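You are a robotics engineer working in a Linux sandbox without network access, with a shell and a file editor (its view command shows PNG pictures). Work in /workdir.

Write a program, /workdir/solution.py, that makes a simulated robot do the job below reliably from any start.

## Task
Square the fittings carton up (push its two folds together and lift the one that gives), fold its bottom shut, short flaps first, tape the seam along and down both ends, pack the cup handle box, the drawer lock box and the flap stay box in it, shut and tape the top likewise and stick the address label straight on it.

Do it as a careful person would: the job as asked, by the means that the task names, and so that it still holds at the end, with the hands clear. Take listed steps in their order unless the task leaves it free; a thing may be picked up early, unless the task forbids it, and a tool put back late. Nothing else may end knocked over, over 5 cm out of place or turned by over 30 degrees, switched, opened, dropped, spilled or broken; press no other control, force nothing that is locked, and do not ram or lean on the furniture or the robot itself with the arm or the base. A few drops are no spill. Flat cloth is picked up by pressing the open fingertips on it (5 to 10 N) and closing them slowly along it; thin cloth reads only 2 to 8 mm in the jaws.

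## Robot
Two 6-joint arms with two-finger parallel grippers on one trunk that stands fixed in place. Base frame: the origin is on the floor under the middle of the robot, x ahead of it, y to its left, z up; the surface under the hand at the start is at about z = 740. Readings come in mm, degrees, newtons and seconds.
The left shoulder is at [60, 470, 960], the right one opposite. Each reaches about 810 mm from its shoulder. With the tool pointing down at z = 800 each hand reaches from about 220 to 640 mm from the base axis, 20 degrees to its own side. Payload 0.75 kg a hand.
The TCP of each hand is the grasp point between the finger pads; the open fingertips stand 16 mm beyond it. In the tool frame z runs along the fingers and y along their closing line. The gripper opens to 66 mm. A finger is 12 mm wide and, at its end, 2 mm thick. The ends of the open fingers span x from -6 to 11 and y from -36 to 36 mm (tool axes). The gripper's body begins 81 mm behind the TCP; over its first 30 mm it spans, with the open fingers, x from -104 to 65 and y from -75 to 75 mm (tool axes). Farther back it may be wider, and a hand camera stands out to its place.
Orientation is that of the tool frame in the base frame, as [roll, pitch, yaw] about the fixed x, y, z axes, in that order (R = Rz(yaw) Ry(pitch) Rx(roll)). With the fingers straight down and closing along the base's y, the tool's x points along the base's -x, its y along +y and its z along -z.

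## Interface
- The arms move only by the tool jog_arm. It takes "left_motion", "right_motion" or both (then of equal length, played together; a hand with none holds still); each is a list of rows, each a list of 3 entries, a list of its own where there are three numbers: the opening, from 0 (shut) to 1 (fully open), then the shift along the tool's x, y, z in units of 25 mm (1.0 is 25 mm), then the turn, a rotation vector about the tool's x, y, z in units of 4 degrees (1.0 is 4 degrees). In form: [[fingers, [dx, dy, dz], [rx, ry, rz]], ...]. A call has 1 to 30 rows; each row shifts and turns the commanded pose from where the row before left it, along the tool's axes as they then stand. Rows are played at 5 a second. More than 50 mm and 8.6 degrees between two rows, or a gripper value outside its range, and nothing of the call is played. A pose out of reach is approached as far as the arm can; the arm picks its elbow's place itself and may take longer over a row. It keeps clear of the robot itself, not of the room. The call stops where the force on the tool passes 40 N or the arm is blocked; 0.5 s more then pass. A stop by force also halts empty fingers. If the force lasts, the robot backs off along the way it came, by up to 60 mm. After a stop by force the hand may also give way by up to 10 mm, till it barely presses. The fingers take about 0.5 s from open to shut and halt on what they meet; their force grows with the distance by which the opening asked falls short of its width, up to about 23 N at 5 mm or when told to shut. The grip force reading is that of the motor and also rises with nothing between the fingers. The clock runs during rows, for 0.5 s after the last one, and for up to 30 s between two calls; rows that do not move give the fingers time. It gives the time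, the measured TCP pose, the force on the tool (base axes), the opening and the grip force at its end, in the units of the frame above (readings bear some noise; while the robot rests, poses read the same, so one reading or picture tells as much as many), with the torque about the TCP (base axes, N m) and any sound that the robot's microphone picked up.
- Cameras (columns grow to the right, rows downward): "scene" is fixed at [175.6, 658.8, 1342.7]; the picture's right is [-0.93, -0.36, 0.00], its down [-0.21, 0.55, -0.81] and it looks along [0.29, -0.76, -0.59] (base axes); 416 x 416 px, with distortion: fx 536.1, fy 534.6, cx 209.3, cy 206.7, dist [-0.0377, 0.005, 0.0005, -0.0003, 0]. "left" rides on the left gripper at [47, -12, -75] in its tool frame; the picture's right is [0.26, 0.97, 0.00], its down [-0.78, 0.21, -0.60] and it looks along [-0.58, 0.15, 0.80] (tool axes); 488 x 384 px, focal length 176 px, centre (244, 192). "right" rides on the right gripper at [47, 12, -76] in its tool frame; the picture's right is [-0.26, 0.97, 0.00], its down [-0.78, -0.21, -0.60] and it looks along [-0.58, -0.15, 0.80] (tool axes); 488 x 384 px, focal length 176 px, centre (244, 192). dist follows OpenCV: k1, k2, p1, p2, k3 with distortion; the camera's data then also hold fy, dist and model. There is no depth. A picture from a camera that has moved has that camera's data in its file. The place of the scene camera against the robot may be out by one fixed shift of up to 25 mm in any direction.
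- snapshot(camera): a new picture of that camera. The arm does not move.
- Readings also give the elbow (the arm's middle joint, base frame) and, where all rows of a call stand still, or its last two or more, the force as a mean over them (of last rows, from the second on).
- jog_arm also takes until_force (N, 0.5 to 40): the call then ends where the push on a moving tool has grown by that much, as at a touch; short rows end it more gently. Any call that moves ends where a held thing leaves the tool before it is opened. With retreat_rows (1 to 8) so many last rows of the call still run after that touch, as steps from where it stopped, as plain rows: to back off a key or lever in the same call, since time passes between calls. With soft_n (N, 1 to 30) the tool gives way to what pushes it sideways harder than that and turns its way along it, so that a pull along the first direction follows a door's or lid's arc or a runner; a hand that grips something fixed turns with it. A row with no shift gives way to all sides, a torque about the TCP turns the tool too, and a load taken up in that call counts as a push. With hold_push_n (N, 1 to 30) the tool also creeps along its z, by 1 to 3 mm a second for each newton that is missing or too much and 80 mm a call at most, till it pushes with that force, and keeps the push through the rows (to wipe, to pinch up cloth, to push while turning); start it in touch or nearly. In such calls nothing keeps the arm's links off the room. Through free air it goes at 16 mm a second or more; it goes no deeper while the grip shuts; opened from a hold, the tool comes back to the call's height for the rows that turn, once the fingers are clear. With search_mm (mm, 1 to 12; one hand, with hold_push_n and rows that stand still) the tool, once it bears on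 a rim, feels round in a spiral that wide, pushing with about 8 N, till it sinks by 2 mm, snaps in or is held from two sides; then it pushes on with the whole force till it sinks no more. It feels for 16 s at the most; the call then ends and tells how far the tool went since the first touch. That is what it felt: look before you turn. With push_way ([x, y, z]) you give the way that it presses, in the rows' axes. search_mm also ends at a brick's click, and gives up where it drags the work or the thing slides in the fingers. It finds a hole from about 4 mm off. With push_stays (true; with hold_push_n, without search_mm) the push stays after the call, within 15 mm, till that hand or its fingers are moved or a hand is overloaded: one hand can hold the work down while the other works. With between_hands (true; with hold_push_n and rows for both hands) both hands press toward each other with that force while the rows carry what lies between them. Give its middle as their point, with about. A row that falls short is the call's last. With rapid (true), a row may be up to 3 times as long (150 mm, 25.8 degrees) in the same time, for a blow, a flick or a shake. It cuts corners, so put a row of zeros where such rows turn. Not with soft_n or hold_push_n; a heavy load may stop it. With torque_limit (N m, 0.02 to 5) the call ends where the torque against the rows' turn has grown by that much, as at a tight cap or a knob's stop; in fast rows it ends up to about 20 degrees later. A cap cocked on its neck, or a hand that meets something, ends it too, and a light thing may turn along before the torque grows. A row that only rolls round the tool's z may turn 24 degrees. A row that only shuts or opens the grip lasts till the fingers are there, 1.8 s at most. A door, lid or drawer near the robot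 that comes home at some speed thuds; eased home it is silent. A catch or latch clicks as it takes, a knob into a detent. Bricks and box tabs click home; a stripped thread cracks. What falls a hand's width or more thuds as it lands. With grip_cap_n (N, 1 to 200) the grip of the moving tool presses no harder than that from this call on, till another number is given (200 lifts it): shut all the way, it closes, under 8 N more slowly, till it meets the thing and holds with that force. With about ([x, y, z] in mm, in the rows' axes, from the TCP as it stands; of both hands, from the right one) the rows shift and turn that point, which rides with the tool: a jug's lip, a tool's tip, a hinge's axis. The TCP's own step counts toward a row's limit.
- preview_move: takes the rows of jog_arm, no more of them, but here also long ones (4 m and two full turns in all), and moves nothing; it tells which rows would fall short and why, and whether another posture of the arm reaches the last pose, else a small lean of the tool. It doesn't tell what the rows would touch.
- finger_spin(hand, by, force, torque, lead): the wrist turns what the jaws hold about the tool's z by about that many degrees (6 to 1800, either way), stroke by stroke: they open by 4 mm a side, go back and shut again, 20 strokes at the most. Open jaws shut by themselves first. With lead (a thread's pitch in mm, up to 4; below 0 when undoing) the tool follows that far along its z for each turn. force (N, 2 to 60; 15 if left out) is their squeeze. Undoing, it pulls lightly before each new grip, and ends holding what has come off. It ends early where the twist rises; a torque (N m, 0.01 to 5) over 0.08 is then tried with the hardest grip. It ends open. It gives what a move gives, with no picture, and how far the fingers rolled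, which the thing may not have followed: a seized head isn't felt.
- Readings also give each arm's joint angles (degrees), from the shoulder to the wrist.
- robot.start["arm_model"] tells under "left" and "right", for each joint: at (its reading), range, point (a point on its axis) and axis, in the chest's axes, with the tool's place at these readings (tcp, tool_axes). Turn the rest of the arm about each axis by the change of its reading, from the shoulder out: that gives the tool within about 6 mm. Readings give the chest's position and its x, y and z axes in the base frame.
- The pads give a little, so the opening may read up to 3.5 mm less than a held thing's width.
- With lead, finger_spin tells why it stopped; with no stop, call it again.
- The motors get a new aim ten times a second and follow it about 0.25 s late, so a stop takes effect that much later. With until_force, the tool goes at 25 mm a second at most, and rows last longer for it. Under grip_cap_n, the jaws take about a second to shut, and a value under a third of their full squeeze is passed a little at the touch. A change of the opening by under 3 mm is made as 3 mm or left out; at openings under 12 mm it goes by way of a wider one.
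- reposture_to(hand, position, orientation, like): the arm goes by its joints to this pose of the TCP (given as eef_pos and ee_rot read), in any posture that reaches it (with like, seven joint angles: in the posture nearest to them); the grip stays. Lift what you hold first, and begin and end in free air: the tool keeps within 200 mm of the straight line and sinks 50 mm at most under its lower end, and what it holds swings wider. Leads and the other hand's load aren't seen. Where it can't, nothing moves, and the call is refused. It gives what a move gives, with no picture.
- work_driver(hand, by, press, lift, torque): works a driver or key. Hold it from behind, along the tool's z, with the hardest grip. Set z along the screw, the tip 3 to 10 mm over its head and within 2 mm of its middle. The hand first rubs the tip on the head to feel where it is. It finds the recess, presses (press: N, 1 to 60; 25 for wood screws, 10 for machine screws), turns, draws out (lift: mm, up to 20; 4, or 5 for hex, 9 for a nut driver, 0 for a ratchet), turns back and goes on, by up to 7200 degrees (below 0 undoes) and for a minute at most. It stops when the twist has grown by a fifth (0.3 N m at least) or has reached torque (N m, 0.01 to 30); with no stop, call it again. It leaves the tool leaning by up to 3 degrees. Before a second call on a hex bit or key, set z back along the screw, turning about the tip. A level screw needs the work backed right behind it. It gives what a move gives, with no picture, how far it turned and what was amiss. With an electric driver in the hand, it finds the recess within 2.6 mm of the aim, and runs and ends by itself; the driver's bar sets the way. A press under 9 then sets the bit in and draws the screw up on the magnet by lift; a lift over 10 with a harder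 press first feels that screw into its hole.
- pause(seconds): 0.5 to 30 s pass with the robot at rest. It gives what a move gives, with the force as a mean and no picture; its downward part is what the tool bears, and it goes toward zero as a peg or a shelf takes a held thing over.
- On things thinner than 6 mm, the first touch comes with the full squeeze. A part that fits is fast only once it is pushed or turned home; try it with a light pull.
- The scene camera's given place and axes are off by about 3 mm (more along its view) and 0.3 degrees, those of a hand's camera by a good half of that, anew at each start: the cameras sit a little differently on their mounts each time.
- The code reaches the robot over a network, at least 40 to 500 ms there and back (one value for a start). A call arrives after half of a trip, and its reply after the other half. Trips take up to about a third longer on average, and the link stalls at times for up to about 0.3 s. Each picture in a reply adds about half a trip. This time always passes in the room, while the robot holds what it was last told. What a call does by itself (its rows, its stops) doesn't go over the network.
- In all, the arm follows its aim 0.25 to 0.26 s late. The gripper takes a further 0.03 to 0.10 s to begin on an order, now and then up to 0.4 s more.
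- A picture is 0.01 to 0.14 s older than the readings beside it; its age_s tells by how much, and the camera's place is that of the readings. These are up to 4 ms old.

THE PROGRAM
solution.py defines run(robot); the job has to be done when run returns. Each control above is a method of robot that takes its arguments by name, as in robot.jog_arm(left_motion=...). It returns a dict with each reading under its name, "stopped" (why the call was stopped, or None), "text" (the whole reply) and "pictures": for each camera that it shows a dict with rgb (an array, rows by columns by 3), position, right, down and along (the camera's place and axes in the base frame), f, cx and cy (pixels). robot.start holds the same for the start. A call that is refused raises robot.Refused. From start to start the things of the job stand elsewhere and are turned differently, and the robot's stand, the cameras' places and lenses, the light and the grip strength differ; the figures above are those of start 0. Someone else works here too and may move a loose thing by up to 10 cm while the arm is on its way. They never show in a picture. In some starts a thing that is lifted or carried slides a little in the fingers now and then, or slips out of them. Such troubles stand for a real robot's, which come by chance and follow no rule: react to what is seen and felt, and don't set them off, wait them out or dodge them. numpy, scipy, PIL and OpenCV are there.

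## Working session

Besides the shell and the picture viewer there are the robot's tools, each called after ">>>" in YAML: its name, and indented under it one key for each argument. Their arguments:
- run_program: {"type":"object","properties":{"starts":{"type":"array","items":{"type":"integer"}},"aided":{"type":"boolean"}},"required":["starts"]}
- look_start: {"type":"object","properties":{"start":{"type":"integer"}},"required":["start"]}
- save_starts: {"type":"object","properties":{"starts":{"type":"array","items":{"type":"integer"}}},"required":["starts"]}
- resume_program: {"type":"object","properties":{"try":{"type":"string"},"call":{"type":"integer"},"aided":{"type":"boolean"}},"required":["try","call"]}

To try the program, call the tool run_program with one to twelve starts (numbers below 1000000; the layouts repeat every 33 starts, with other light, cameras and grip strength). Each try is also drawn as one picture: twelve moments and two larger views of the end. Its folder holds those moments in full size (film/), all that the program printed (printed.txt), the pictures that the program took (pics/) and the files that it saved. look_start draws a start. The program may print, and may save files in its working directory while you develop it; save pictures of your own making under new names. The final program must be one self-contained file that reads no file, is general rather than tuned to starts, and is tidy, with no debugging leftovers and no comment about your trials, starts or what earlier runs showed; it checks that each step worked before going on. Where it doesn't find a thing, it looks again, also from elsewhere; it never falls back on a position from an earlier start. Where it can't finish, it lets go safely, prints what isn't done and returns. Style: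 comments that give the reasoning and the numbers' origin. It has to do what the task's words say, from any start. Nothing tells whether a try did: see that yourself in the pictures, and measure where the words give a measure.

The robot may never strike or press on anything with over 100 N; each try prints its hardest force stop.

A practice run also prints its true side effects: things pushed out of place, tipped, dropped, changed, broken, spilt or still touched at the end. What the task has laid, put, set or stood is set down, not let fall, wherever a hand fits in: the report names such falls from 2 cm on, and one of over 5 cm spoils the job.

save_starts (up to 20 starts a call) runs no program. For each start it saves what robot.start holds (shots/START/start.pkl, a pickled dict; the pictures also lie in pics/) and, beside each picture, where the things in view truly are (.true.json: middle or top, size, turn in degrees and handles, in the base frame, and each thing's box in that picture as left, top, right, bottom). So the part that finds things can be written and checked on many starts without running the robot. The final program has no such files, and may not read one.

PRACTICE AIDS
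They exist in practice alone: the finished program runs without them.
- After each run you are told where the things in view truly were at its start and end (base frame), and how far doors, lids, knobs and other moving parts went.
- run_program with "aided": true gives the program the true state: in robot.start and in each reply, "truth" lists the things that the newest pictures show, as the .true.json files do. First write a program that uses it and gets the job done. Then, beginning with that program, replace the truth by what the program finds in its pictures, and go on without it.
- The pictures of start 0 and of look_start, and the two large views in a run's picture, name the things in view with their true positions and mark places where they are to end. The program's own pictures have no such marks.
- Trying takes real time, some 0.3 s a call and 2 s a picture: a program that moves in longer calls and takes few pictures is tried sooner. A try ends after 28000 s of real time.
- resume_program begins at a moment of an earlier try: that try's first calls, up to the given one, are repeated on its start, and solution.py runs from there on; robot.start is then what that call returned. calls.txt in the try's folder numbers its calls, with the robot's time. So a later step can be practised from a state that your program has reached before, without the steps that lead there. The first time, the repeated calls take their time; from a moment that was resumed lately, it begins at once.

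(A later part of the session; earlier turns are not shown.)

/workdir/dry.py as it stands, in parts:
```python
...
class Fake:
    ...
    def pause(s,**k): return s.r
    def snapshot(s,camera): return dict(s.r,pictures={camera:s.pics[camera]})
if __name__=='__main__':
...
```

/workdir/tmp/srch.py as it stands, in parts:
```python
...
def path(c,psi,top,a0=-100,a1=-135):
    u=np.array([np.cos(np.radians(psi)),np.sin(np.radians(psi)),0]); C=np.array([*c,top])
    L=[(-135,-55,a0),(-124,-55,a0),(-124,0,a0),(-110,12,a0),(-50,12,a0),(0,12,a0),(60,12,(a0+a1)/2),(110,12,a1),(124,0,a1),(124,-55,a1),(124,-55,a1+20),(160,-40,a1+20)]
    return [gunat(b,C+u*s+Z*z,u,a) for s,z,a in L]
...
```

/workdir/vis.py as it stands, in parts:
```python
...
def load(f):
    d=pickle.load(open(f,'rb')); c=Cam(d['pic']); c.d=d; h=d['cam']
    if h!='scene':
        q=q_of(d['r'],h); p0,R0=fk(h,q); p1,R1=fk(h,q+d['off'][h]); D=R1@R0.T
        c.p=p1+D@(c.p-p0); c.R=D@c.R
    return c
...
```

View /workdir/tmp/m.png

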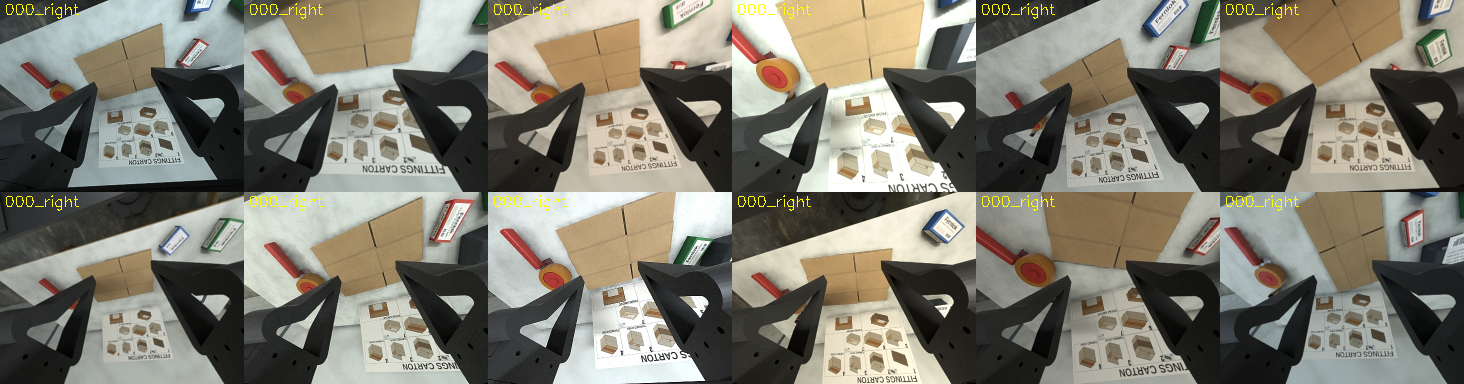

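```bash
cd /workdir; python3 - <<'E'
import pickle,numpy as np
L=pickle.load(open('tmp/layouts.pkl','rb')); print(type(L), list(L)[:3] if isinstance(L,dict) else len(L)); 
x=L[1]; print(x if not isinstance(x,dict) else {k:(v if not isinstance(v,dict) else list(v)) for k,v in list(x.items())[:3]})
for s in range(0,40,4):
    d=pickle.load(open(f'shots/{s}/start.pkl','rb')); print(s,d['left_eef_pos'],d['left_ee_rot'],d['right_eef_pos'],d['chest position'],d['pictures']['left']['f'],d['pictures']['left']['rgb'].shape, d['pictures']['left'].get('dist'))
print(d.keys()); print(d['pictures']['left'].keys())
E
```

```text
<class 'dict'> [0, 1, 2]
{'cup handle box': ['name', 'centre', 'size', 'yaw', 'tilt', 'foot_top_z', 'box'], 'fittings carton inside': ['name', 'top', 'size', 'yaw'], 'drawer lock box': ['name', 'centre', 'size', 'yaw', 'tilt', 'foot_top_z', 'box']}
0 [342.9, 81.3, 1033.5] [179.2, -0.5, 179.8] [349.1, -229.5, 1064.0] [0.0, 0.1, 960.2] 176.1 (384, 488, 3) None
4 [327.7, 131.0, 1052.4] [179.3, -0.6, 179.8] [360.0, -211.2, 1031.5] [-0.1, -0.3, 960.1] 176.1 (384, 488, 3) None
8 [382.6, 164.6, 983.8] [179.4, -0.7, 179.8] [337.6, -100.9, 1018.0] [-0.1, 0.1, 960.0] 176.1 (384, 488, 3) None
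12 [338.2, 99.3, 999.6] [179.1, -0.6, 179.7] [361.3, -209.1, 1049.4] [-0.2, 0.1, 960.1] 176.1 (384, 488, 3) None
16 [342.7, 82.7, 998.5] [179.2, -0.5, 179.8] [375.5, -289.2, 1002.5] [0.2, -0.0, 960.1] 176.1 (384, 488, 3) None
20 [340.6, 92.0, 1006.6] [179.1, -0.6, 179.8] [369.8, -193.0, 1014.3] [-0.2, 0.0, 960.2] 176.1 (384, 488, 3) None
24 [335.9, 108.7, 1008.1] [179.2, -0.5, 179.7] [367.5, -197.6, 1035.3] [0.1, -0.0, 960.2] 176.1 (384, 488, 3) None
28 [341.6, 87.0, 1020.6] [179.2, -0.5, 179.7] [368.9, -195.2, 1034.7] [0.2, 0.0, 960.1] 176.1 (384, 488, 3) None
32 [374.5, 184.2, 1001.5] [179.4, -0.6, 179.8] [321.4, -145.4, 1039.3] [-0.0, 0.0, 960.0] 176.1 (384, 488, 3) None
36 [347.9, 54.0, 999.2] [179.2, -0.6, 179.7] [382.9, -238.1, 1036.3] [-0.1, -0.1, 960.1] 176.1 (384, 488, 3) None
dict_keys(['stopped', 'text', 'clock', 'left_eef_pos', 'left_ee_rot', 'left_wrist_force', 'left_torque', 'left_opening', 'left_gripper_force', 'left_joint angles', 'left_elbow', 'right_eef_pos', 'right_ee_rot', 'right_wrist_force', 'right_torque', 'right_opening', 'right_gripper_force', 'right_joint angles', 'right_elbow', 'chest position', 'chest axes', 'pictures', 'arm_model'])
dict_keys(['position', 'right', 'down', 'along', 'f', 'cx', 'cy', 'age_s', 'rgb'])
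```

```bash
cd /workdir; python3 - <<'E'
import pickle,numpy as np
L=pickle.load(open('tmp/layouts.pkl','rb'))
for s in range(33):
    T=L[s]
    g=lambda n:(f"{T[n]['centre'][0]:.0f},{T[n]['centre'][1]:.0f},{T[n]['yaw']:.0f}" if n in T else '-')
    c=T.get('fittings carton inside'); a=np.radians(c['yaw']); m=np.array(c['top'][:2])+75*np.array([np.cos(a),np.sin(a)])+45*np.array([-np.sin(a),np.cos(a)])
    gun=T.get('red tape gun')
    print(s,f"z{T['cup handle box']['foot_top_z'][0]:.0f} c {m[0]:.0f},{m[1]:.0f},{c['yaw']:.0f}",'f',g('label feeder'),'lf',g('leaflet'),'gun',(f"{gun['handles'][0][0]:.0f},{gun['handles'][0][1]:.0f},{gun['yaw']:.0f}" if gun else '-'),'|',g('cup handle box'),g('drawer lock box'),g('flap stay box'))
E
```

```text
0 z740 c 459,-262,-86 f 581,90,-90 lf - gun - | 332,166,-127 278,15,169 446,18,-38
1 z740 c 449,-208,-98 f 556,223,-99 lf 726,-93,-89 gun - | 330,188,-53 445,65,69 261,13,85
2 z740 c 294,-269,-97 f 527,104,-126 lf 621,-274,-93 gun - | 366,113,74 261,54,-120 244,220,-93
3 z740 c 440,-222,8 f 526,109,-82 lf 753,-315,-92 gun 334,-604,-7 | 366,132,-150 298,8,-26 419,-15,17
4 z740 c 429,-285,-94 f - lf - gun 365,-599,10 | 322,28,-75 415,233,179 530,33,-15
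5 z740 c 405,-268,-90 f 476,20,-95 lf 689,-204,-91 gun - | 393,197,21 341,-8,105 228,40,-82
6 z740 c 368,-140,-73 f 612,270,-91 lf - gun - | 344,364,-178 455,175,102 314,217,-29
7 z740 c 380,-280,-90 f 531,90,-90 lf - gun - | 323,0,-30 388,201,68 501,-35,116
8 z740 c 476,-183,-81 f 575,183,-91 lf - gun - | 361,233,177 307,97,126 446,141,-24
9 z740 c 491,-345,-104 f 594,127,-75 lf - gun - | 390,71,95 340,-53,-121 460,-72,-169
10 z740 c 476,-126,-78 f - lf - gun - | 440,275,-164 477,159,131 598,137,-45
11 z740 c 303,-105,-72 f 569,201,-86 lf 704,-101,-98 gun - | 418,203,33 281,166,-178 491,68,-40
12 z740 c 413,-243,-116 f 661,81,-114 lf - gun - | 552,265,-11 323,107,178 452,38,87
13 z740 c 480,-180,-90 f 631,190,-90 lf - gun - | 368,249,-23 342,81,-48 510,95,3
14 z740 c 538,-267,-94 f 647,57,-98 lf 777,-344,-98 gun 368,-624,10 | 414,154,162 328,-3,177 482,-8,162
15 z740 c 574,-366,-86 f 473,94,-98 lf - gun 334,-682,21 | 284,47,-84 524,-33,-27 406,-111,-167
16 z740 c 361,-241,-72 f 624,91,-76 lf - gun 341,-627,14 | 438,147,25 401,29,-88 557,-61,-155
17 z740 c 477,-287,-84 f 490,79,-77 lf - gun - | 355,75,-61 402,218,18 406,-50,-16
18 z740 c 407,-315,-75 f - lf - gun - | 370,116,-81 334,-8,155 490,-24,-139
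19 z740 c 390,-276,-118 f - lf 727,-219,-86 gun 426,-606,14 | 286,41,112 401,3,-12 524,20,-176
20 z740 c 495,-245,-96 f 534,94,-87 lf - gun 411,-561,12 | 374,92,55 340,-79,1 566,229,-92
21 z740 c 465,-326,-87 f 541,51,-87 lf - gun - | 518,-74,162 328,165,32 279,-36,8
22 z740 c 373,-259,-86 f 486,52,-91 lf - gun - | 527,257,59 317,35,43 353,280,11
23 z740 c 370,-316,-68 f 491,111,-79 lf - gun - | 330,28,111 354,205,135 526,-57,-97
24 z740 c 262,-241,-76 f 534,141,-95 lf 635,-175,-88 gun 385,-561,13 | 293,301,-135 265,155,146 395,104,-84
25 z740 c 477,-178,-98 f 724,192,-90 lf - gun - | 355,371,85 350,166,48 506,83,-3
26 z740 c 428,-244,-101 f 498,212,-110 lf 709,-117,-83 gun - | 363,191,-86 253,61,-75 379,70,-146
27 z740 c 380,-230,-90 f 531,140,-90 lf 739,-230,-90 gun - | 277,168,119 398,225,-78 404,70,-167
28 z740 c 364,-235,-72 f 491,163,-92 lf - gun - | 301,233,107 361,8,176 536,-19,-111
29 z740 c 446,-262,-133 f 648,172,-72 lf - gun - | 353,236,88 356,62,-110 569,4,168
30 z740 c 380,-230,-90 f 531,140,-90 lf - gun - | 278,141,-115 369,248,-100 473,21,179
31 z740 c 371,-376,-113 f 511,59,-64 lf - gun - | 276,46,-3 336,155,129 472,-101,-30
32 z740 c 431,-188,-73 f 534,190,-61 lf - gun - | 443,323,175 297,88,-71 397,94,-91
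```

```bash
mkdir -p /workdir/src; cd /workdir; cat > src/1_motion.py <<'E'
from typing import NamedTuple

import cv2
import numpy as np
from scipy.optimize import least_squares, minimize
from scipy.spatial.transform import Rotation

X, Y, Z = np.eye(3)
TABLE = 740.0


class Hitch(Exception):
    """A step did not go as planned. The caller backs off, looks again and retries."""


# ---------------------------------------------------------------- geometry

def sin(degrees):
    return np.sin(np.radians(degrees))


def cos(degrees):
    return np.cos(np.radians(degrees))


def wrap(degrees, period=360.0):
    return (degrees + period / 2) % period - period / 2


def size(v):
    return float(np.linalg.norm(v))


def unit(v):
    return np.asarray(v, float) / size(v)


def point(xy, z):
    return np.array([xy[0], xy[1], z], float)


def heading(degrees):
    return np.array([cos(degrees), sin(degrees), 0.0])


def bearing(v):
    return float(np.degrees(np.arctan2(v[1], v[0])))


def turn(axis, degrees):
    x, y, z = unit(axis)
    K = np.array([[0, -z, y], [z, 0, -x], [-y, x, 0]])
    return np.eye(3) + sin(degrees) * K + (1 - cos(degrees)) * K @ K


def rotation(vector):
    return Rotation.from_rotvec(vector, degrees=True).as_matrix()


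def rotation_vector(R):
    return Rotation.from_matrix(R).as_rotvec(degrees=True)


def frame(z, x):
    z = unit(z)
    x = unit(x - z * (x @ z))
    return np.column_stack([x, np.cross(z, x), z])


def lean(way, degrees, camera_up=False):
    """Fingers down, tipped towards the level direction `way`, the jaws closing across it."""
    up = way * cos(degrees) + Z * sin(degrees)
    return frame(way * sin(degrees) - Z * cos(degrees), up if camera_up else -up)


def between(a, b, share):
    return a[0] + (b[0] - a[0]) * share, a[1] @ rotation(rotation_vector(a[1].T @ b[1]) * share)


def steps(a, b, mm, degrees):
    return int(np.ceil(max(size(b[0] - a[0]) / mm, size(rotation_vector(a[1].T @ b[1])) / degrees, 1)))


# ---------------------------------------------------------------- arms

TIPS = 16.0     # the fingertips stand this far beyond the TCP
JAWS = 66.0     # widest opening


class Aim(NamedTuple):
    """A waypoint: the place of the fingertips' middle, the tool's axes, the opening in mm
    (None: as it is), a force to put on the work, and where it acts, measured from the tips."""
    p: np.ndarray
    R: np.ndarray
    gap: float = None
    push: np.ndarray = np.zeros(3)
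    at: np.ndarray = np.zeros(3)

    def moved(self, by):
        return self._replace(p=self.p + by)

    def opened(self, gap):
        return self._replace(gap=gap)


class Arm:
    """One arm: its links and ranges (those of the robot's arm_model), and what it was last told."""
    LOW = np.array([-175.0, -104, 2, -175, -105, -175])
    HIGH = np.array([175.0, 70, 178, 175, 126, 175])
    UPPER, FORE, HAND = np.array([60.0, 0, 300]), 300.0, 199.7 + TIPS
    GIVE = np.array([0.6, 0.25, 0.27, 0.5, 0.4, 3.5])   # degrees per N m, measured by pressing

    def __init__(self, name):
        self.name = name
        self.side = 1 if name == "left" else -1
        self.shoulder = np.array([60.0, 470.0 * self.side, 960.0])
        self.offset = np.zeros(6)    # true joint angles less the readings
        self.mount = np.zeros(6)     # the camera's true seat against the given one: mm, degrees
        self.trim = np.zeros(6)      # the lag that the friction model leaves over
        self.drift = np.zeros(6)     # the way in which each joint last moved, -1 to 1
        self.aim = self.q = self.command = None

    def chain(self, q):
        """The tips' pose, with a point on each joint's axis and that axis."""
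        s = -self.side
        R1 = turn(Z, s * q[0])
        R2 = R1 @ turn(Y, q[1])
        R3 = R2 @ turn(Y, q[2])
        R4 = R3 @ turn(Z, s * q[3])
        R = R4 @ turn(Y, q[4]) @ turn(Z, s * q[5])
        elbow = self.shoulder + R2 @ self.UPPER
        wrist = elbow + R3[:, 2] * self.FORE
        points = np.array([self.shoulder, self.shoulder, elbow, elbow, wrist, wrist])
        axes = np.array([s * Z, R1[:, 1], R1[:, 1], s * R3[:, 2], R4[:, 1], s * R[:, 2]])
        return wrist + R[:, 2] * self.HAND, R, points, axes

    def solve(self, p, R):
        """The joint angles for a pose, with the wrist bent either way; none if out of reach."""
        s, w = -self.side, p - R[:, 2] * self.HAND - self.shoulder
        a, b, d = size(self.UPPER), self.FORE, size(w)
        if d > a + b - 3:
            return []
        kink = np.arctan2(self.UPPER[0], self.UPPER[2])
        q2 = np.arctan2(size(w[:2]), w[2]) - np.arccos((a * a + d * d - b * b) / (2 * a * d)) - kink
        q3 = np.pi - np.arccos((a * a + b * b - d * d) / (2 * a * b)) + kink
        M = (turn(Z, bearing(w)) @ turn(Y, np.degrees(q2 + q3))).T @ R
        return [np.degrees([s * np.arctan2(w[1], w[0]), q2, q3, s * np.arctan2(k * M[1, 2], k * M[0, 2]),
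                            k * np.arccos(np.clip(M[2, 2], -1, 1)), s * np.arctan2(k * M[2, 1], -k * M[2, 0])])
                for k in (1, -1)]

    def room(self, q):
        """Degrees to the nearest joint end, or to the straight wrist, where the arm can't follow."""
        return min((q - self.LOW).min(), (self.HIGH - q).min(), abs(q[4]) - 8)

    def follow(self, q, aims):
        """The least room on straight lines from the joint angles q through the aims."""
        least, last = self.room(q), self.chain(q)[:2]
        for aim in aims:
            n = steps(last, aim, 40, 8)
            for k in range(1, n + 1):
                options = self.solve(*between(last, aim, k / n))
                if not options or size(options[int(q[4] < 0)] - q) > 60:
                    return -np.inf
                q = options[int(q[4] < 0)]
                least = min(least, self.room(q))
            last = aim
        return least

    def told(self, q, aim):
        """The pose to ask for so that the soft joints end at q, pushing as the aim says."""
        p, R, points, axes = self.chain(q)
        elbow, wrist = points[2], points[4]
        # Link masses in kg and the lags in degrees are fitted to readings of free moves:
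        # each joint trails by its friction, the shoulder's growing with the weight that it bears.
        masses = ((0.8, 0.3 * self.shoulder + 0.7 * elbow), (0.75, (elbow + wrist) / 2), (1.05, wrist + R[:, 2] * 66))
        weight = 9.81e-3 * sum(m * (c - self.shoulder) @ np.cross(axes[1], Z) for m, c in masses)
        lag = -self.drift * np.array([0.08, 0.065 * weight + 0.22, 0.42, 0.2, 0.2, 0.1])
        lag[1] += 0.065 * weight - 0.1
        lag -= self.GIVE * np.sum(axes * np.cross((p + aim.at - points) / 1000, aim.push), axis=1)
        p, R = self.chain(q - self.offset - lag - self.trim)[:2]
        return p - R[:, 2] * TIPS, R


class Body:
    """Both arms, moved in the true base frame."""

    def __init__(self, robot):
        self.robot, self.reply, self.heard = robot, robot.start, ""
        self.left, self.right = self.arms = Arm("left"), Arm("right")
        self.take_stock()

    def joints(self, arm):
        return np.delete(self.reply[arm.name + "_joint angles"], 2)   # the third is a dummy

    def read(self, arm):
        return (np.array(self.reply[arm.name + "_eef_pos"]),
                Rotation.from_euler("xyz", self.reply[arm.name + "_ee_rot"], degrees=True).as_matrix())

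    def gap(self, arm):
        return self.reply[arm.name + "_opening"]

    def pose(self, arm):
        """Where the fingertips truly are."""
        p, R = self.read(arm)
        return corrected(arm, self.joints(arm), arm.offset, p + R[:, 2] * TIPS, R)

    def lag(self, arm):
        return self.pose(arm)[0] - arm.aim.p

    def take_stock(self, *arms):
        """At the start and after a stop the commanded pose is the measured one."""
        for arm in arms or self.arms:
            arm.command, arm.q = self.read(arm), self.joints(arm) + arm.offset
            arm.aim = Aim(*self.pose(arm), arm.aim.gap if arm.aim else JAWS)

    def trim(self, *arms):
        """In free air, what a hand falls short by is added to its later commands."""
        for arm in arms or self.arms:
            arm.trim = np.clip(arm.trim + self.joints(arm) + arm.offset - arm.q, -2.5, 2.5)

    def call(self, name, **arguments):
        try:
            self.reply = getattr(self.robot, name)(**arguments)
        except self.robot.Refused as refusal:
            raise Hitch(f"{name} was refused: {refusal}") from None
        self.heard += self.reply.get("heard", "")

    def move(self, plan, mm=35, degrees=7, rest=1, holding=None, **options):
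        """Takes each arm of the plan through its aims on straight lines, the arms in step, at so
        many mm and degrees a row. `holding` is the width of a thing that must stay in the jaws."""
        plan = {arm: [aims] if isinstance(aims, Aim) else list(aims) for arm, aims in plan.items()}
        count = max(map(len, plan.values()))
        plan = {arm: aims + aims[-1:] * (count - len(aims)) for arm, aims in plan.items()}
        for _ in range(4):
            rows = self.lay_out(plan, mm, degrees, rest)
            leg = self.play(rows, options)
            if holding and min(self.gap(arm) for arm in plan) < holding - 9:
                raise Hitch("the thing has left the fingers")
            if leg is None:
                return
            # Springy card or a box just let go counts as a held thing leaving: go on from there.
            plan = {arm: aims[leg:] for arm, aims in plan.items()}
        raise Hitch("the move keeps being stopped")

    def lay_out(self, plan, mm, degrees, rest):
        """Rows of (number of the leg, {arm: (aim, joint angles)})."""
        rows, last = [], {arm: (arm.aim, arm.q) for arm in plan}
        for leg, ends in enumerate(zip(*plan.values())):
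            begins = [last[arm][0] for arm in plan]
            n = max(steps(a, b, mm, degrees) for a, b in zip(begins, ends))
            for share in np.arange(1, n + 1) / n:
                for arm, a, b in zip(plan, begins, ends):
                    aim = Aim(*between(a, b, share), a.gap if b.gap is None else b.gap,
                              a.push + (b.push - a.push) * share, a.at + (b.at - a.at) * share)
                    options = arm.solve(aim.p, aim.R)
                    if not options:
                        raise Hitch(f"the {arm.name} hand can't reach {aim.p.round()}")
                    last[arm] = aim, min(options, key=lambda q: size(q - last[arm][1]))
                rows.append((leg, dict(last)))
        return rows + rows[-1:] * rest

    def play(self, rows, options):
        """Plays the rows; gives the leg at which a held thing left the tool, if one did."""
        while rows:
            arms, legs = list(rows[0][1]), []
            before = {arm: (arm.aim, arm.q, arm.command, arm.drift) for arm in arms}
            motions = {arm.name + "_motion": [] for arm in arms}
            while rows and len(legs) <= 27:
                (leg, row), rows = rows[0], rows[1:]
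                told = {}
                for arm, (aim, q) in row.items():
                    arm.drift = np.clip(arm.drift + (q - arm.q) / 0.4, -1, 1)
                    arm.aim, arm.q, told[arm] = aim, q, arm.told(q, aim)
                n = max(steps(arm.command, told[arm], 49, 8.4) for arm in arms)
                legs += [leg] * n
                for arm in arms:
                    for k in range(n, 0, -1):
                        (p0, R0), (p, R) = arm.command, between(arm.command, told[arm], 1 / k)
                        motions[arm.name + "_motion"].append([float(arm.aim.gap / JAWS), (R0.T @ (p - p0) / 25).tolist(),
                                                              (rotation_vector(R0.T @ R) / 4).tolist()])
                        arm.command = p, R
            try:
                self.call("jog_arm", **motions, **options)
            except Hitch:
                for arm, state in before.items():
                    arm.aim, arm.q, arm.command, arm.drift = state
                raise
            stopped = self.reply["stopped"]
            short = [text for key, text in self.reply.items() if "out of reach" in key]
            if stopped:
                self.take_stock()
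                if "held thing" not in stopped:
                    raise Hitch(stopped)
                return legs[int(stopped.split("row ")[1].split()[0].strip(":")) - 1]
            if short:
                self.take_stock(*arms)
                raise Hitch(short[0])
        return None

    def enter(self, plan, **options):
        """Brings each arm through free air to the first of its aims, with the wrist bent the way
        that leaves room for the others too. If no straight line leads there, it goes by its joints."""
        straight = {}
        for arm, aims in plan.items():
            aims = [aims] if isinstance(aims, Aim) else aims
            if arm.follow(arm.q, aims) > 6:
                straight[arm] = aims[0]
                continue
            postures = [(min(arm.follow(q, aims[1:]), 20) - size(q - arm.q) / 50, q) for q in arm.solve(*aims[0][:2])]
            room, q = max(postures, key=lambda posture: posture[0], default=(-np.inf, None))
            if room < -8:
                raise Hitch(f"the {arm.name} hand can't work at {aims[0].p.round()}")
            arm.drift, arm.trim = np.clip((q - arm.q) / 0.4, -1, 1), np.zeros(6)
            aim = aims[0].opened(arm.aim.gap)
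            p, R = arm.told(q, aim)
            self.call("reposture_to", hand=arm.name, position=p.tolist(), like=np.insert(q - arm.offset, 2, 0).tolist(),
                      orientation=Rotation.from_matrix(R).as_euler("xyz", degrees=True).tolist())
            if self.reply["stopped"]:
                self.take_stock()
                raise Hitch(self.reply["stopped"])
            arm.aim, arm.q, arm.command = aim, q, (p, R)
            if aims[0].gap not in (None, aim.gap):
                straight[arm] = aims[0]
        if straight:
            self.move(straight, **options)

    def picture(self, arm):
        self.call("snapshot", camera=arm.name)
        return View(self.reply["pictures"][arm.name], arm, self.joints(arm))


def corrected(arm, readings, offset, p, R):
    """A pose that rides on the hand, moved from where the motors place it to where it is."""
    p0, R0 = arm.chain(readings)[:2]
    p1, R1 = arm.chain(readings + offset)[:2]
    return p1 + R1 @ R0.T @ (p - p0), R1 @ R0.T @ R
E
cat > tmp/poses.py <<'E'
import sys; sys.path.insert(0,'/workdir')
exec(open('/workdir/src/1_motion.py').read())
np.set_printoptions(precision=0,suppress=True,linewidth=150)
SURVEY={'left':[((300,260,960),0,0,0),((400,330,970),-75,40,0),((450,150,940),-100,25,-30),((350,50,950),-10,35,0),((300,120,1000),30,20,20),((420,200,1010),-30,-12,0)],
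'right':[((350,-330,980),0,5,0),((420,-470,970),60,35,0),((470,-300,950),100,25,30),((340,-170,950),15,35,0),((300,-400,1000),-25,15,-20),((400,-480,1010),20,-12,0)]}
for n,L in SURVEY.items():
    a=Arm(n); q=np.array([54,26,58,0,96,54.])
    for p,w,l,s in L:
        aim=Aim(np.array(p,float),lean(heading(w),l)@turn(Z,s)); r=a.follow(q,[aim]); q=a.solve(*aim[:2])[0]; print(n,q,round(r))
E
python3 tmp/poses.py
```

```text
left [ 41.  -5. 112.  -0.  73.  41.] 30
left [  1.  -5. 121.  45.  61. -96.] 44
left [ 30.  24.  81.  25.  69. -48.] 46
left [ 67.  18.  91. -36.  55.  74.] 34
left [ 66.  13.  84. -20.  85.  78.] 41
left [ 36.  28.  57.   1. 107.   7.] 19
right [ 27.  -9. 112.  -2.  72.  28.] 30
right [-20.  -4. 117.  38.  66. -96.] 49
right [ 11.  17.  89.  26.  75. -66.] 51
right [ 59.  -3. 120. -36.  42.  67.] 27
right [ 26. -27. 126. -12.  72.  34.] 34
right [  1.   5.  92.  -4.  95. -19.] 31
```

```bash
cd /workdir; cat > src/2_sight.py <<'E'


# ---------------------------------------------------------------- pictures

class View:
    """A picture from a hand's camera, with the camera's true place."""

    def __init__(self, picture, arm, readings):
        self.rgb, self.arm, self.readings = np.asarray(picture["rgb"]), arm, readings
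        U, _, V = np.linalg.svd(np.column_stack([picture["right"], picture["down"], picture["along"]]))
        self.given = np.array(picture["position"], float), U @ V
        self.f, self.centre = picture["f"], np.array([picture["cx"], picture["cy"]]) - 0.5
        self.p, self.R = self.seat(arm.offset, arm.mount)

    def seat(self, offset, mount):
        p, R = corrected(self.arm, self.readings, offset, *self.given)
        return p + R @ mount[:3], R @ rotation(mount[3:])

    def rays(self, pixels):
        """Lines of sight in the camera's axes."""
        return np.column_stack([(pixels - self.centre) / self.f, np.ones(len(pixels))])

    def pixels(self, points):
        seen = (points - self.p) @ self.R
        return seen[..., :2] / np.maximum(seen[..., 2:], 4) * self.f + self.centre

    def on_level(self, pixels, z):
        """Where the lines of sight through these pixels come down to the height z."""
        rays = self.rays(pixels) @ self.R.T
        return self.p + rays * (z - self.p[2]) / np.minimum(rays[:, 2:], -1e-3)
E
cat > build.sh <<'E'
#!/bin/bash
cd /workdir; cat src/[0-9]_*.py > core.py; python3 -m py_compile core.py
E
chmod +x build.sh; ./build.sh
cat > dev.py <<'E'
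"""development harness around core.py: logs calls, pictures, truth; checkpoints for resume"""
import sys,os,pickle,glob,traceback,time
sys.path.insert(0,'/workdir')
import numpy as np, cv2, core
np.set_printoptions(precision=1,suppress=True,linewidth=160)
LOG=None; TAP=None
def say(*a):
    global LOG
    if LOG is None: LOG=open('log.txt','w',buffering=1)
    print(*a,file=LOG)
class Tap:
    def __init__(s,robot,n=0):
        global TAP; TAP=s
        s.robot=robot; s.start=robot.start; s.Refused=robot.Refused; s.n=n; s.truth={}; s.fresh={}; s.out=open('calls.pkl','wb'); s.note('start',{},s.start); s.body=None
        os.makedirs('my',exist_ok=True)
    def note(s,name,k,r):
        s.fresh={t['name']:t for t in r.get('truth') or []}; s.truth.update(s.fresh)
        pickle.dump((s.n,name,k,r),s.out); s.out.flush()
    def __getattr__(s,name):
        def f(**k):
            try: r=getattr(s.robot,name)(**k)
            except s.Refused as e: say('   REFUSED',name,e); raise
            s.n+=1; s.note(name,k,r)
            if name=='snapshot': cv2.imwrite(f"my/{s.n:03d}_{k['camera']}.png",r['pictures'][k['camera']]['rgb'][:,:,::-1])
            if r.get('stopped'): say('   STOP',r['stopped'][:110])
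            for key in r:
                if 'out of reach' in key or key=='heard': say('  ',key[:24],r[key])
            return r
        return f
def line(b,arms,tag=''):
    r=b.reply
    say(f"#{TAP.n} {tag}t{r['clock']:.0f}",' | '.join(f"{a.name[0]} {a.aim.p.round().astype(int)} e{b.lag(a).round().astype(int)} F{np.round(r.get(a.name+'_mean force',r[a.name+'_wrist_force'])).astype(int)} o{b.gap(a):.0f}" for a in arms))
_move=core.Body.move
def move(s,plan,*a,**k):
    try: return _move(s,plan,*a,**k)
    finally: line(s,list(plan))
core.Body.move=move
def load(run):
    d=run if os.path.isdir(run) else glob.glob(f'/workdir/runs/{run}*')[0]; f=open(d+'/calls.pkl','rb'); L=[]
    while True:
        try: L.append(pickle.load(f))
        except EOFError: return L
E
cat > solution.py <<'E'
import sys; sys.path.insert(0,'/workdir')
from dev import *
from core import *
SURVEY={'left':[((300,260,960),0,0,0),((400,330,970),-75,40,0),((450,150,940),-100,25,-30),((350,50,950),-10,35,0),((300,120,1000),30,20,20),((420,200,1010),-30,-12,0)],
'right':[((350,-330,980),0,5,0),((420,-470,970),60,35,0),((470,-300,950),100,25,30),((340,-220,950),15,35,0),((300,-400,1000),-25,15,-20),((400,-480,1010),20,-12,0)]}
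def run(robot):
    b=Body(Tap(robot)); errs=[]
    for k in range(6):
        b.move({a:Aim(np.array(p,float),lean(heading(w),l)@turn(Z,s)) for a in b.arms for p,w,l,s in [SURVEY[a.name][k]]})
        errs.append([(a.q.copy(),a.drift.copy(),b.joints(a)-a.q) for a in b.arms])
        for a in b.arms: b.picture(a)
    pickle.dump(errs,open('errs.pkl','wb'))
E
```

```text
(no output)
```

>>> run_program:
  starts: [27,30,5,15]
  aided: true

```text
start 27: the program crashed; ended at 2 s after 2 calls; force stops 0; side effects: none; picture: runs/057_start27/film.png
truly, at the start (base frame, mm): fittings carton middle [380.0, -155.0, 742.0], turned -90.0 degrees; cup handle box middle [277.0, 168.0, 761.0], turned 119.0 degrees; fittings carton inside top [335.0, -155.0, 818.0], turned -90.0 degrees; drawer lock box middle [398.0, 225.0, 760.0], turned -78.0 degrees; flap stay box middle [404.0, 70.0, 757.0], turned -167.0 degrees; address label middle [505.0, 140.0, 815.0], turned -90.0 degrees; fittings carton back wall middle [380.0, -305.0, 751.0], turned to 178.0 degrees (shut 90.0, open 0.0); fittings carton back bottom flap middle [291.0, -305.0, 751.0], turned to 0.0 degrees (shut 90.0, open 0.0); fittings carton left wall middle [380.0, -120.0, 748.0], turned to 2.0 degrees (shut 90.0, open 0.0); fittings carton front bottom flap middle [291.0, -155.0, 742.0], turned to 0.0 degrees (shut 90.0, open 0.0); fittings carton left bottom flap middle [295.0, -120.0, 748.0], turned to 0.0 degrees (shut 90.0, open 0.0); fittings carton back top flap middle [469.0, -305.0, 751.0], turned to 0.0 degrees (shut 90.0, open 0.0); fittings carton front top flap middle [469.0, -155.0, 742.0], turned to 0.0 degrees (shut 90.0, open 0.0); fittings carton left top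 flap middle [465.0, -120.0, 748.0], turned to 0.0 degrees (shut 90.0, open 0.0); label feeder middle [531.0, 140.0, 777.0], turned -90.0 degrees; leaflet middle [739.0, -230.0, 873.0], turned -90.0 degrees
truly, at the end (base frame, mm): fittings carton middle [380.0, -155.0, 742.0], turned -90.0 degrees; cup handle box middle [277.0, 168.0, 761.0], turned 119.0 degrees; fittings carton inside top [335.0, -155.0, 818.0], turned -90.0 degrees; drawer lock box middle [398.0, 225.0, 760.0], turned -78.0 degrees; flap stay box middle [404.0, 70.0, 757.0], turned -167.0 degrees; address label middle [505.0, 140.0, 815.0], turned -90.0 degrees; fittings carton back wall middle [380.0, -305.0, 751.0], turned to 178.0 degrees (shut 90.0, open 0.0); fittings carton back bottom flap middle [291.0, -305.0, 751.0], turned to 0.0 degrees (shut 90.0, open 0.0); fittings carton back top flap middle [469.0, -305.0, 751.0], turned to 0.0 degrees (shut 90.0, open 0.0); fittings carton front bottom flap middle [291.0, -155.0, 742.0], turned to 0.0 degrees (shut 90.0, open 0.0); fittings carton left wall middle [380.0, -120.0, 748.0], turned to 2.0 degrees (shut 90.0, open 0.0); fittings carton left bottom flap middle [295.0, -120.0, 748.0], turned to 0.0 degrees (shut 90.0, open 0.0); label feeder middle [531.0, 140.0, 777.0], turned -90.0 degrees; fittings carton front top flap middle [469.0, -155.0, 742.0], turned to 0.0 degrees (shut 90.0, open 0.0); red tape gun middle [404.0, -566.0, 769.0], turned 10.0 degrees; fittings carton left top flap middle [465.0, -120.0, 748.0], turned to 0.0 degrees (shut 90.0, open 0.0)
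truly, parts that move: fittings carton back wall turns from 90 (shut) to 0 (open) degrees: 178 at the start, 178 to 178 on the way, 178 at the end; fittings carton back bottom flap turns from 90 (shut) to 0 (open) degrees: 0 at the start, 0 to 0 on the way, 0 at the end; fittings carton left wall turns from 90 (shut) to 0 (open) degrees: 2 at the start, 2 to 2 on the way, 2 at the end; fittings carton front bottom flap turns from 90 (shut) to 0 (open) degrees: 0 at the start, 0 to 0 on the way, 0 at the end; fittings carton left bottom flap turns from 90 (shut) to 0 (open) degrees: 0 at the start, 0 to 0 on the way, 0 at the end; fittings carton back top flap turns from 90 (shut) to 0 (open) degrees: 0 at the start, 0 to 0 on the way, 0 at the end; fittings carton front top flap turns from 90 (shut) to 0 (open) degrees: 0 at the start, 0 to 0 on the way, 0 at the end; fittings carton left top flap turns from 90 (shut) to 0 (open) degrees: 0 at the start, 0 to 0 on the way, 0 at the end
Traceback (most recent call last):
  File "solution.py", line 11, in run
    for a in b.arms: b.picture(a)
                     ~~~~~~~~~^^^
  File "/workdir/core.py", line 329, in picture
    return View(self.reply["pictures"][arm.name], arm, self.joints(arm))
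                                                       ~~~~~~~~~~~^^^^^
  File "/workdir/core.py", line 193, in joints
    return np.delete(self.reply[arm.name + "_joint angles"], 2)   # the third is a dummy
                     ~~~~~~~~~~^^^^^^^^^^^^^^^^^^^^^^^^^^^^
KeyError: 'left_joint angles'

start 30: the program crashed; ended at 2 s after 2 calls; force stops 0; side effects: none; picture: runs/057_start30/film.png
truly, at the start (base frame, mm): fittings carton middle [380.0, -155.0, 742.0], turned -90.0 degrees; cup handle box middle [278.0, 141.0, 761.0], turned -115.0 degrees; fittings carton inside top [335.0, -155.0, 818.0], turned -90.0 degrees; drawer lock box middle [369.0, 248.0, 760.0], turned -100.0 degrees; flap stay box middle [473.0, 21.0, 757.0], turned 179.0 degrees; address label middle [505.0, 140.0, 815.0], turned -90.0 degrees; fittings carton left bottom flap middle [295.0, -120.0, 748.0], turned to 0.0 degrees (shut 90.0, open 0.0); fittings carton left wall middle [380.0, -120.0, 748.0], turned to 2.0 degrees (shut 90.0, open 0.0); fittings carton front bottom flap middle [291.0, -155.0, 742.0], turned to 0.0 degrees (shut 90.0, open 0.0); fittings carton left top flap middle [465.0, -120.0, 748.0], turned to 0.0 degrees (shut 90.0, open 0.0); fittings carton front top flap middle [469.0, -155.0, 742.0], turned to 0.0 degrees (shut 90.0, open 0.0); fittings carton back bottom flap middle [291.0, -305.0, 751.0], turned to 0.0 degrees (shut 90.0, open 0.0); fittings carton back wall middle [380.0, -305.0, 751.0], turned to 178.0 degrees (shut 90.0, open 0.0); label feeder middle [531.0, 140.0, 777.0], turned -90.0 degrees; fittings carton right bottom flap middle [295.0, -340.0, 744.0], turned to -0.0 degrees (shut 90.0, open 0.0); fittings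 carton right wall middle [380.0, -340.0, 744.0], turned to 2.0 degrees (shut 90.0, open 0.0)
truly, at the end (base frame, mm): fittings carton middle [380.0, -155.0, 742.0], turned -90.0 degrees; cup handle box middle [278.0, 141.0, 761.0], turned -115.0 degrees; fittings carton inside top [335.0, -155.0, 818.0], turned -90.0 degrees; drawer lock box middle [369.0, 248.0, 760.0], turned -100.0 degrees; flap stay box middle [473.0, 21.0, 757.0], turned 179.0 degrees; address label middle [505.0, 140.0, 815.0], turned -90.0 degrees; fittings carton back wall middle [380.0, -305.0, 751.0], turned to 178.0 degrees (shut 90.0, open 0.0); fittings carton back bottom flap middle [291.0, -305.0, 751.0], turned to 0.0 degrees (shut 90.0, open 0.0); fittings carton right wall middle [380.0, -340.0, 744.0], turned to 2.0 degrees (shut 90.0, open 0.0); fittings carton right bottom flap middle [295.0, -340.0, 744.0], turned to -0.0 degrees (shut 90.0, open 0.0); fittings carton back top flap middle [469.0, -305.0, 751.0], turned to 0.0 degrees (shut 90.0, open 0.0); fittings carton right top flap middle [465.0, -340.0, 744.0], turned to -0.0 degrees (shut 90.0, open 0.0); fittings carton front bottom flap middle [291.0, -155.0, 742.0], turned to 0.0 degrees (shut 90.0, open 0.0); fittings carton left wall middle [380.0, -120.0, 748.0], turned to 2.0 degrees (shut 90.0, open 0.0); fittings carton left bottom flap middle [295.0, -120.0, 748.0], turned to 0.0 degrees (shut 90.0, open 0.0); fittings carton front top flap middle [469.0, -155.0, 742.0], turned to 0.0 degrees (shut 90.0, open 0.0)
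truly, parts that move: fittings carton left bottom flap turns from 90 (shut) to 0 (open) degrees: 0 at the start, 0 to 0 on the way, 0 at the end; fittings carton left wall turns from 90 (shut) to 0 (open) degrees: 2 at the start, 2 to 2 on the way, 2 at the end; fittings carton front bottom flap turns from 90 (shut) to 0 (open) degrees: 0 at the start, 0 to 0 on the way, 0 at the end; fittings carton left top flap turns from 90 (shut) to 0 (open) degrees: 0 at the start, 0 to 0 on the way, 0 at the end; fittings carton front top flap turns from 90 (shut) to 0 (open) degrees: 0 at the start, 0 to 0 on the way, 0 at the end; fittings carton back bottom flap turns from 90 (shut) to 0 (open) degrees: 0 at the start, 0 to 0 on the way, 0 at the end; fittings carton back wall turns from 90 (shut) to 0 (open) degrees: 178 at the start, 178 to 178 on the way, 178 at the end; fittings carton right bottom flap turns from 90 (shut) to 0 (open) degrees: -0 at the start, -0 to -0 on the way, -0 at the end
Traceback (most recent call last):
  File "solution.py", line 11, in run
    for a in b.arms: b.picture(a)
                     ~~~~~~~~~^^^
  File "/workdir/core.py", line 329, in picture
    return View(self.reply["pictures"][arm.name], arm, self.joints(arm))
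                                                       ~~~~~~~~~~~^^^^^
  File "/workdir/core.py", line 193, in joints
    return np.delete(self.reply[arm.name + "_joint angles"], 2)   # the third is a dummy
                     ~~~~~~~~~~^^^^^^^^^^^^^^^^^^^^^^^^^^^^
KeyError: 'left_joint angles'

start 5: the program crashed; ended at 3 s after 2 calls; force stops 0; side effects: none; picture: runs/057_start5/film.png
truly, at the start (base frame, mm): fittings carton middle [405.0, -193.0, 742.0], turned -90.0 degrees; cup handle box middle [393.0, 197.0, 761.0], turned 21.0 degrees; fittings carton inside top [360.0, -193.0, 818.0], turned -90.0 degrees; drawer lock box middle [341.0, -8.0, 760.0], turned 105.0 degrees; flap stay box middle [228.0, 40.0, 757.0], turned -82.0 degrees; address label middle [450.0, 22.0, 815.0], turned -95.0 degrees; fittings carton back wall middle [404.0, -343.0, 751.0], turned to 178.0 degrees (shut 90.0, open 0.0); fittings carton back top flap middle [493.0, -343.0, 751.0], turned to 0.0 degrees (shut 90.0, open 0.0); fittings carton front top flap middle [494.0, -193.0, 742.0], turned to 0.0 degrees (shut 90.0, open 0.0); fittings carton left wall middle [405.0, -158.0, 748.0], turned to 2.0 degrees (shut 90.0, open 0.0); fittings carton left top flap middle [490.0, -158.0, 748.0], turned to 0.0 degrees (shut 90.0, open 0.0); fittings carton back bottom flap middle [315.0, -342.0, 751.0], turned to 0.0 degrees (shut 90.0, open 0.0); label feeder middle [476.0, 20.0, 777.0], turned -95.0 degrees; fittings carton front bottom flap middle [316.0, -192.0, 742.0], turned to 0.0 degrees (shut 90.0, open 0.0); fittings carton left bottom flap middle [320.0, -157.0, 748.0], turned to 0.0 degrees (shut 90.0, open 0.0); leaflet middle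 [689.0, -204.0, 873.0], turned -91.0 degrees
truly, at the end (base frame, mm): fittings carton middle [405.0, -193.0, 742.0], turned -90.0 degrees; cup handle box middle [393.0, 197.0, 761.0], turned 21.0 degrees; fittings carton inside top [360.0, -193.0, 818.0], turned -90.0 degrees; drawer lock box middle [341.0, -8.0, 760.0], turned 105.0 degrees; flap stay box middle [228.0, 40.0, 757.0], turned -82.0 degrees; address label middle [450.0, 22.0, 815.0], turned -95.0 degrees; fittings carton back bottom flap middle [315.0, -342.0, 751.0], turned to 0.0 degrees (shut 90.0, open 0.0); fittings carton back wall middle [404.0, -343.0, 751.0], turned to 178.0 degrees (shut 90.0, open 0.0); fittings carton back top flap middle [493.0, -343.0, 751.0], turned to 0.0 degrees (shut 90.0, open 0.0); fittings carton front bottom flap middle [316.0, -192.0, 742.0], turned to 0.0 degrees (shut 90.0, open 0.0); fittings carton left bottom flap middle [320.0, -157.0, 748.0], turned to 0.0 degrees (shut 90.0, open 0.0); fittings carton left wall middle [405.0, -158.0, 748.0], turned to 2.0 degrees (shut 90.0, open 0.0); red tape gun middle [407.0, -557.0, 769.0], turned 11.0 degrees; fittings carton left top flap middle [490.0, -158.0, 748.0], turned to 0.0 degrees (shut 90.0, open 0.0); label feeder middle [476.0, 20.0, 777.0], turned -95.0 degrees; leaflet middle [689.0, -204.0, 873.0], turned -91.0 degrees
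truly, parts that move: fittings carton back wall turns from 90 (shut) to 0 (open) degrees: 178 at the start, 178 to 178 on the way, 178 at the end; fittings carton back top flap turns from 90 (shut) to 0 (open) degrees: 0 at the start, 0 to 0 on the way, 0 at the end; fittings carton front top flap turns from 90 (shut) to 0 (open) degrees: 0 at the start, 0 to 0 on the way, 0 at the end; fittings carton left wall turns from 90 (shut) to 0 (open) degrees: 2 at the start, 2 to 2 on the way, 2 at the end; fittings carton left top flap turns from 90 (shut) to 0 (open) degrees: 0 at the start, 0 to 0 on the way, 0 at the end; fittings carton back bottom flap turns from 90 (shut) to 0 (open) degrees: 0 at the start, 0 to 0 on the way, 0 at the end; fittings carton front bottom flap turns from 90 (shut) to 0 (open) degrees: 0 at the start, 0 to 0 on the way, 0 at the end; fittings carton left bottom flap turns from 90 (shut) to 0 (open) degrees: 0 at the start, 0 to 0 on the way, 0 at the end
Traceback (most recent call last):
  File "solution.py", line 11, in run
    for a in b.arms: b.picture(a)
                     ~~~~~~~~~^^^
  File "/workdir/core.py", line 329, in picture
    return View(self.reply["pictures"][arm.name], arm, self.joints(arm))
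                                                       ~~~~~~~~~~~^^^^^
  File "/workdir/core.py", line 193, in joints
    return np.delete(self.reply[arm.name + "_joint angles"], 2)   # the third is a dummy
                     ~~~~~~~~~~^^^^^^^^^^^^^^^^^^^^^^^^^^^^
KeyError: 'left_joint angles'

start 15: the program crashed; ended at 2 s after 2 calls; force stops 0; side effects: none; picture: runs/057_start15/film.png
truly, at the start (base frame, mm): fittings carton middle [568.0, -291.0, 742.0], turned -86.0 degrees; cup handle box middle [284.0, 47.0, 761.0], turned -84.0 degrees; fittings carton inside top [524.0, -294.0, 818.0], turned -86.0 degrees; drawer lock box middle [524.0, -33.0, 760.0], turned -27.0 degrees; flap stay box middle [406.0, -111.0, 757.0], turned -167.0 degrees; address label middle [447.0, 97.0, 815.0], turned -98.0 degrees; label feeder middle [473.0, 94.0, 777.0], turned -98.0 degrees; fittings carton left bottom flap middle [481.0, -261.0, 748.0], turned to 0.0 degrees (shut 90.0, open 0.0); fittings carton front bottom flap middle [480.0, -296.0, 742.0], turned to 0.0 degrees (shut 90.0, open 0.0); fittings carton back bottom flap middle [489.0, -446.0, 751.0], turned to 0.0 degrees (shut 90.0, open 0.0); fittings carton left wall middle [566.0, -256.0, 748.0], turned to 2.0 degrees (shut 90.0, open 0.0); fittings carton back wall middle [578.0, -441.0, 751.0], turned to 178.0 degrees (shut 90.0, open 0.0); fittings carton left top flap middle [651.0, -251.0, 748.0], turned to 0.0 degrees (shut 90.0, open 0.0); fittings carton front top flap middle [657.0, -285.0, 742.0], turned to 0.0 degrees (shut 90.0, open 0.0); red tape gun middle [416.0, -633.0, 769.0], turned 21.0 degrees; fittings carton back top flap middle [666.0, -435.0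, 751.0], turned to 0.0 degrees (shut 90.0, open 0.0)
truly, at the end (base frame, mm): fittings carton middle [568.0, -291.0, 742.0], turned -86.0 degrees; cup handle box middle [284.0, 47.0, 761.0], turned -84.0 degrees; fittings carton inside top [524.0, -294.0, 818.0], turned -86.0 degrees; drawer lock box middle [524.0, -33.0, 760.0], turned -27.0 degrees; flap stay box middle [406.0, -111.0, 757.0], turned -167.0 degrees; address label middle [447.0, 97.0, 815.0], turned -98.0 degrees; fittings carton front bottom flap middle [480.0, -296.0, 742.0], turned to 0.0 degrees (shut 90.0, open 0.0); fittings carton left bottom flap middle [481.0, -261.0, 748.0], turned to 0.0 degrees (shut 90.0, open 0.0); fittings carton back bottom flap middle [489.0, -446.0, 751.0], turned to 0.0 degrees (shut 90.0, open 0.0); label feeder middle [473.0, 94.0, 777.0], turned -98.0 degrees; fittings carton left wall middle [566.0, -256.0, 748.0], turned to 2.0 degrees (shut 90.0, open 0.0); fittings carton back wall middle [578.0, -441.0, 751.0], turned to 178.0 degrees (shut 90.0, open 0.0); red tape gun middle [416.0, -633.0, 769.0], turned 21.0 degrees; fittings carton left top flap middle [651.0, -251.0, 748.0], turned to 0.0 degrees (shut 90.0, open 0.0); fittings carton front top flap middle [657.0, -285.0, 742.0], turned to 0.0 degrees (shut 90.0, open 0.0); fittings carton back top flap middle [666.0, -435.0, 751.0], turned to 0.0 degrees (shut 90.0, open 0.0)
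truly, parts that move: fittings carton left bottom flap turns from 90 (shut) to 0 (open) degrees: 0 at the start, 0 to 0 on the way, 0 at the end; fittings carton front bottom flap turns from 90 (shut) to 0 (open) degrees: 0 at the start, 0 to 0 on the way, 0 at the end; fittings carton back bottom flap turns from 90 (shut) to 0 (open) degrees: 0 at the start, 0 to 0 on the way, 0 at the end; fittings carton left wall turns from 90 (shut) to 0 (open) degrees: 2 at the start, 2 to 2 on the way, 2 at the end; fittings carton back wall turns from 90 (shut) to 0 (open) degrees: 178 at the start, 178 to 178 on the way, 178 at the end; fittings carton left top flap turns from 90 (shut) to 0 (open) degrees: 0 at the start, 0 to 0 on the way, 0 at the end; fittings carton front top flap turns from 90 (shut) to 0 (open) degrees: 0 at the start, 0 to 0 on the way, 0 at the end; fittings carton back top flap turns from 90 (shut) to 0 (open) degrees: 0 at the start, 0 to 0 on the way, 0 at the end
Traceback (most recent call last):
  File "solution.py", line 11, in run
    for a in b.arms: b.picture(a)
                     ~~~~~~~~~^^^
  File "/workdir/core.py", line 329, in picture
    return View(self.reply["pictures"][arm.name], arm, self.joints(arm))
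                                                       ~~~~~~~~~~~^^^^^
  File "/workdir/core.py", line 193, in joints
    return np.delete(self.reply[arm.name + "_joint angles"], 2)   # the third is a dummy
                     ~~~~~~~~~~^^^^^^^^^^^^^^^^^^^^^^^^^^^^
KeyError: 'left_joint angles'
```

```bash
cd /workdir; python3 - <<'E'
s=open('src/1_motion.py').read()
s=s.replace('''        self.call("snapshot", camera=arm.name)
        return View(self.reply["pictures"][arm.name], arm, self.joints(arm))''','''        return View(self.robot.snapshot(camera=arm.name)["pictures"][arm.name], arm, self.joints(arm))''')
open('src/1_motion.py','w').write(s)
s=open('dry.py').read()
s=s.replace("def snapshot(s,camera): return dict(s.r,pictures={camera:s.pics[camera]})","def snapshot(s,camera): return dict(stopped=None,truth=s.r['truth'],pictures={camera:s.pics[camera]})")
open('dry.py','w').write(s)
E
./build.sh; python3 dry.py 27; tail -3 tmp/dry/log.txt
```

```text
dry lines 6
#10 t0 l [350  50 950] e[ 1 -1  0] F[0 0 0] o66 | r [ 340 -220  950] e[-1 -2 -2] F[0 0 0] o66
#13 t0 l [ 300  120 1000] e[ 0  0 10] F[0 0 0] o66 | r [ 300 -400 1000] e[1 1 4] F[0 0 0] o66
#16 t0 l [ 420  200 1010] e[ 1 -1  0] F[0 0 0] o66 | r [ 400 -480 1010] e[ 1 -1  0] F[0 0 0] o66
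```

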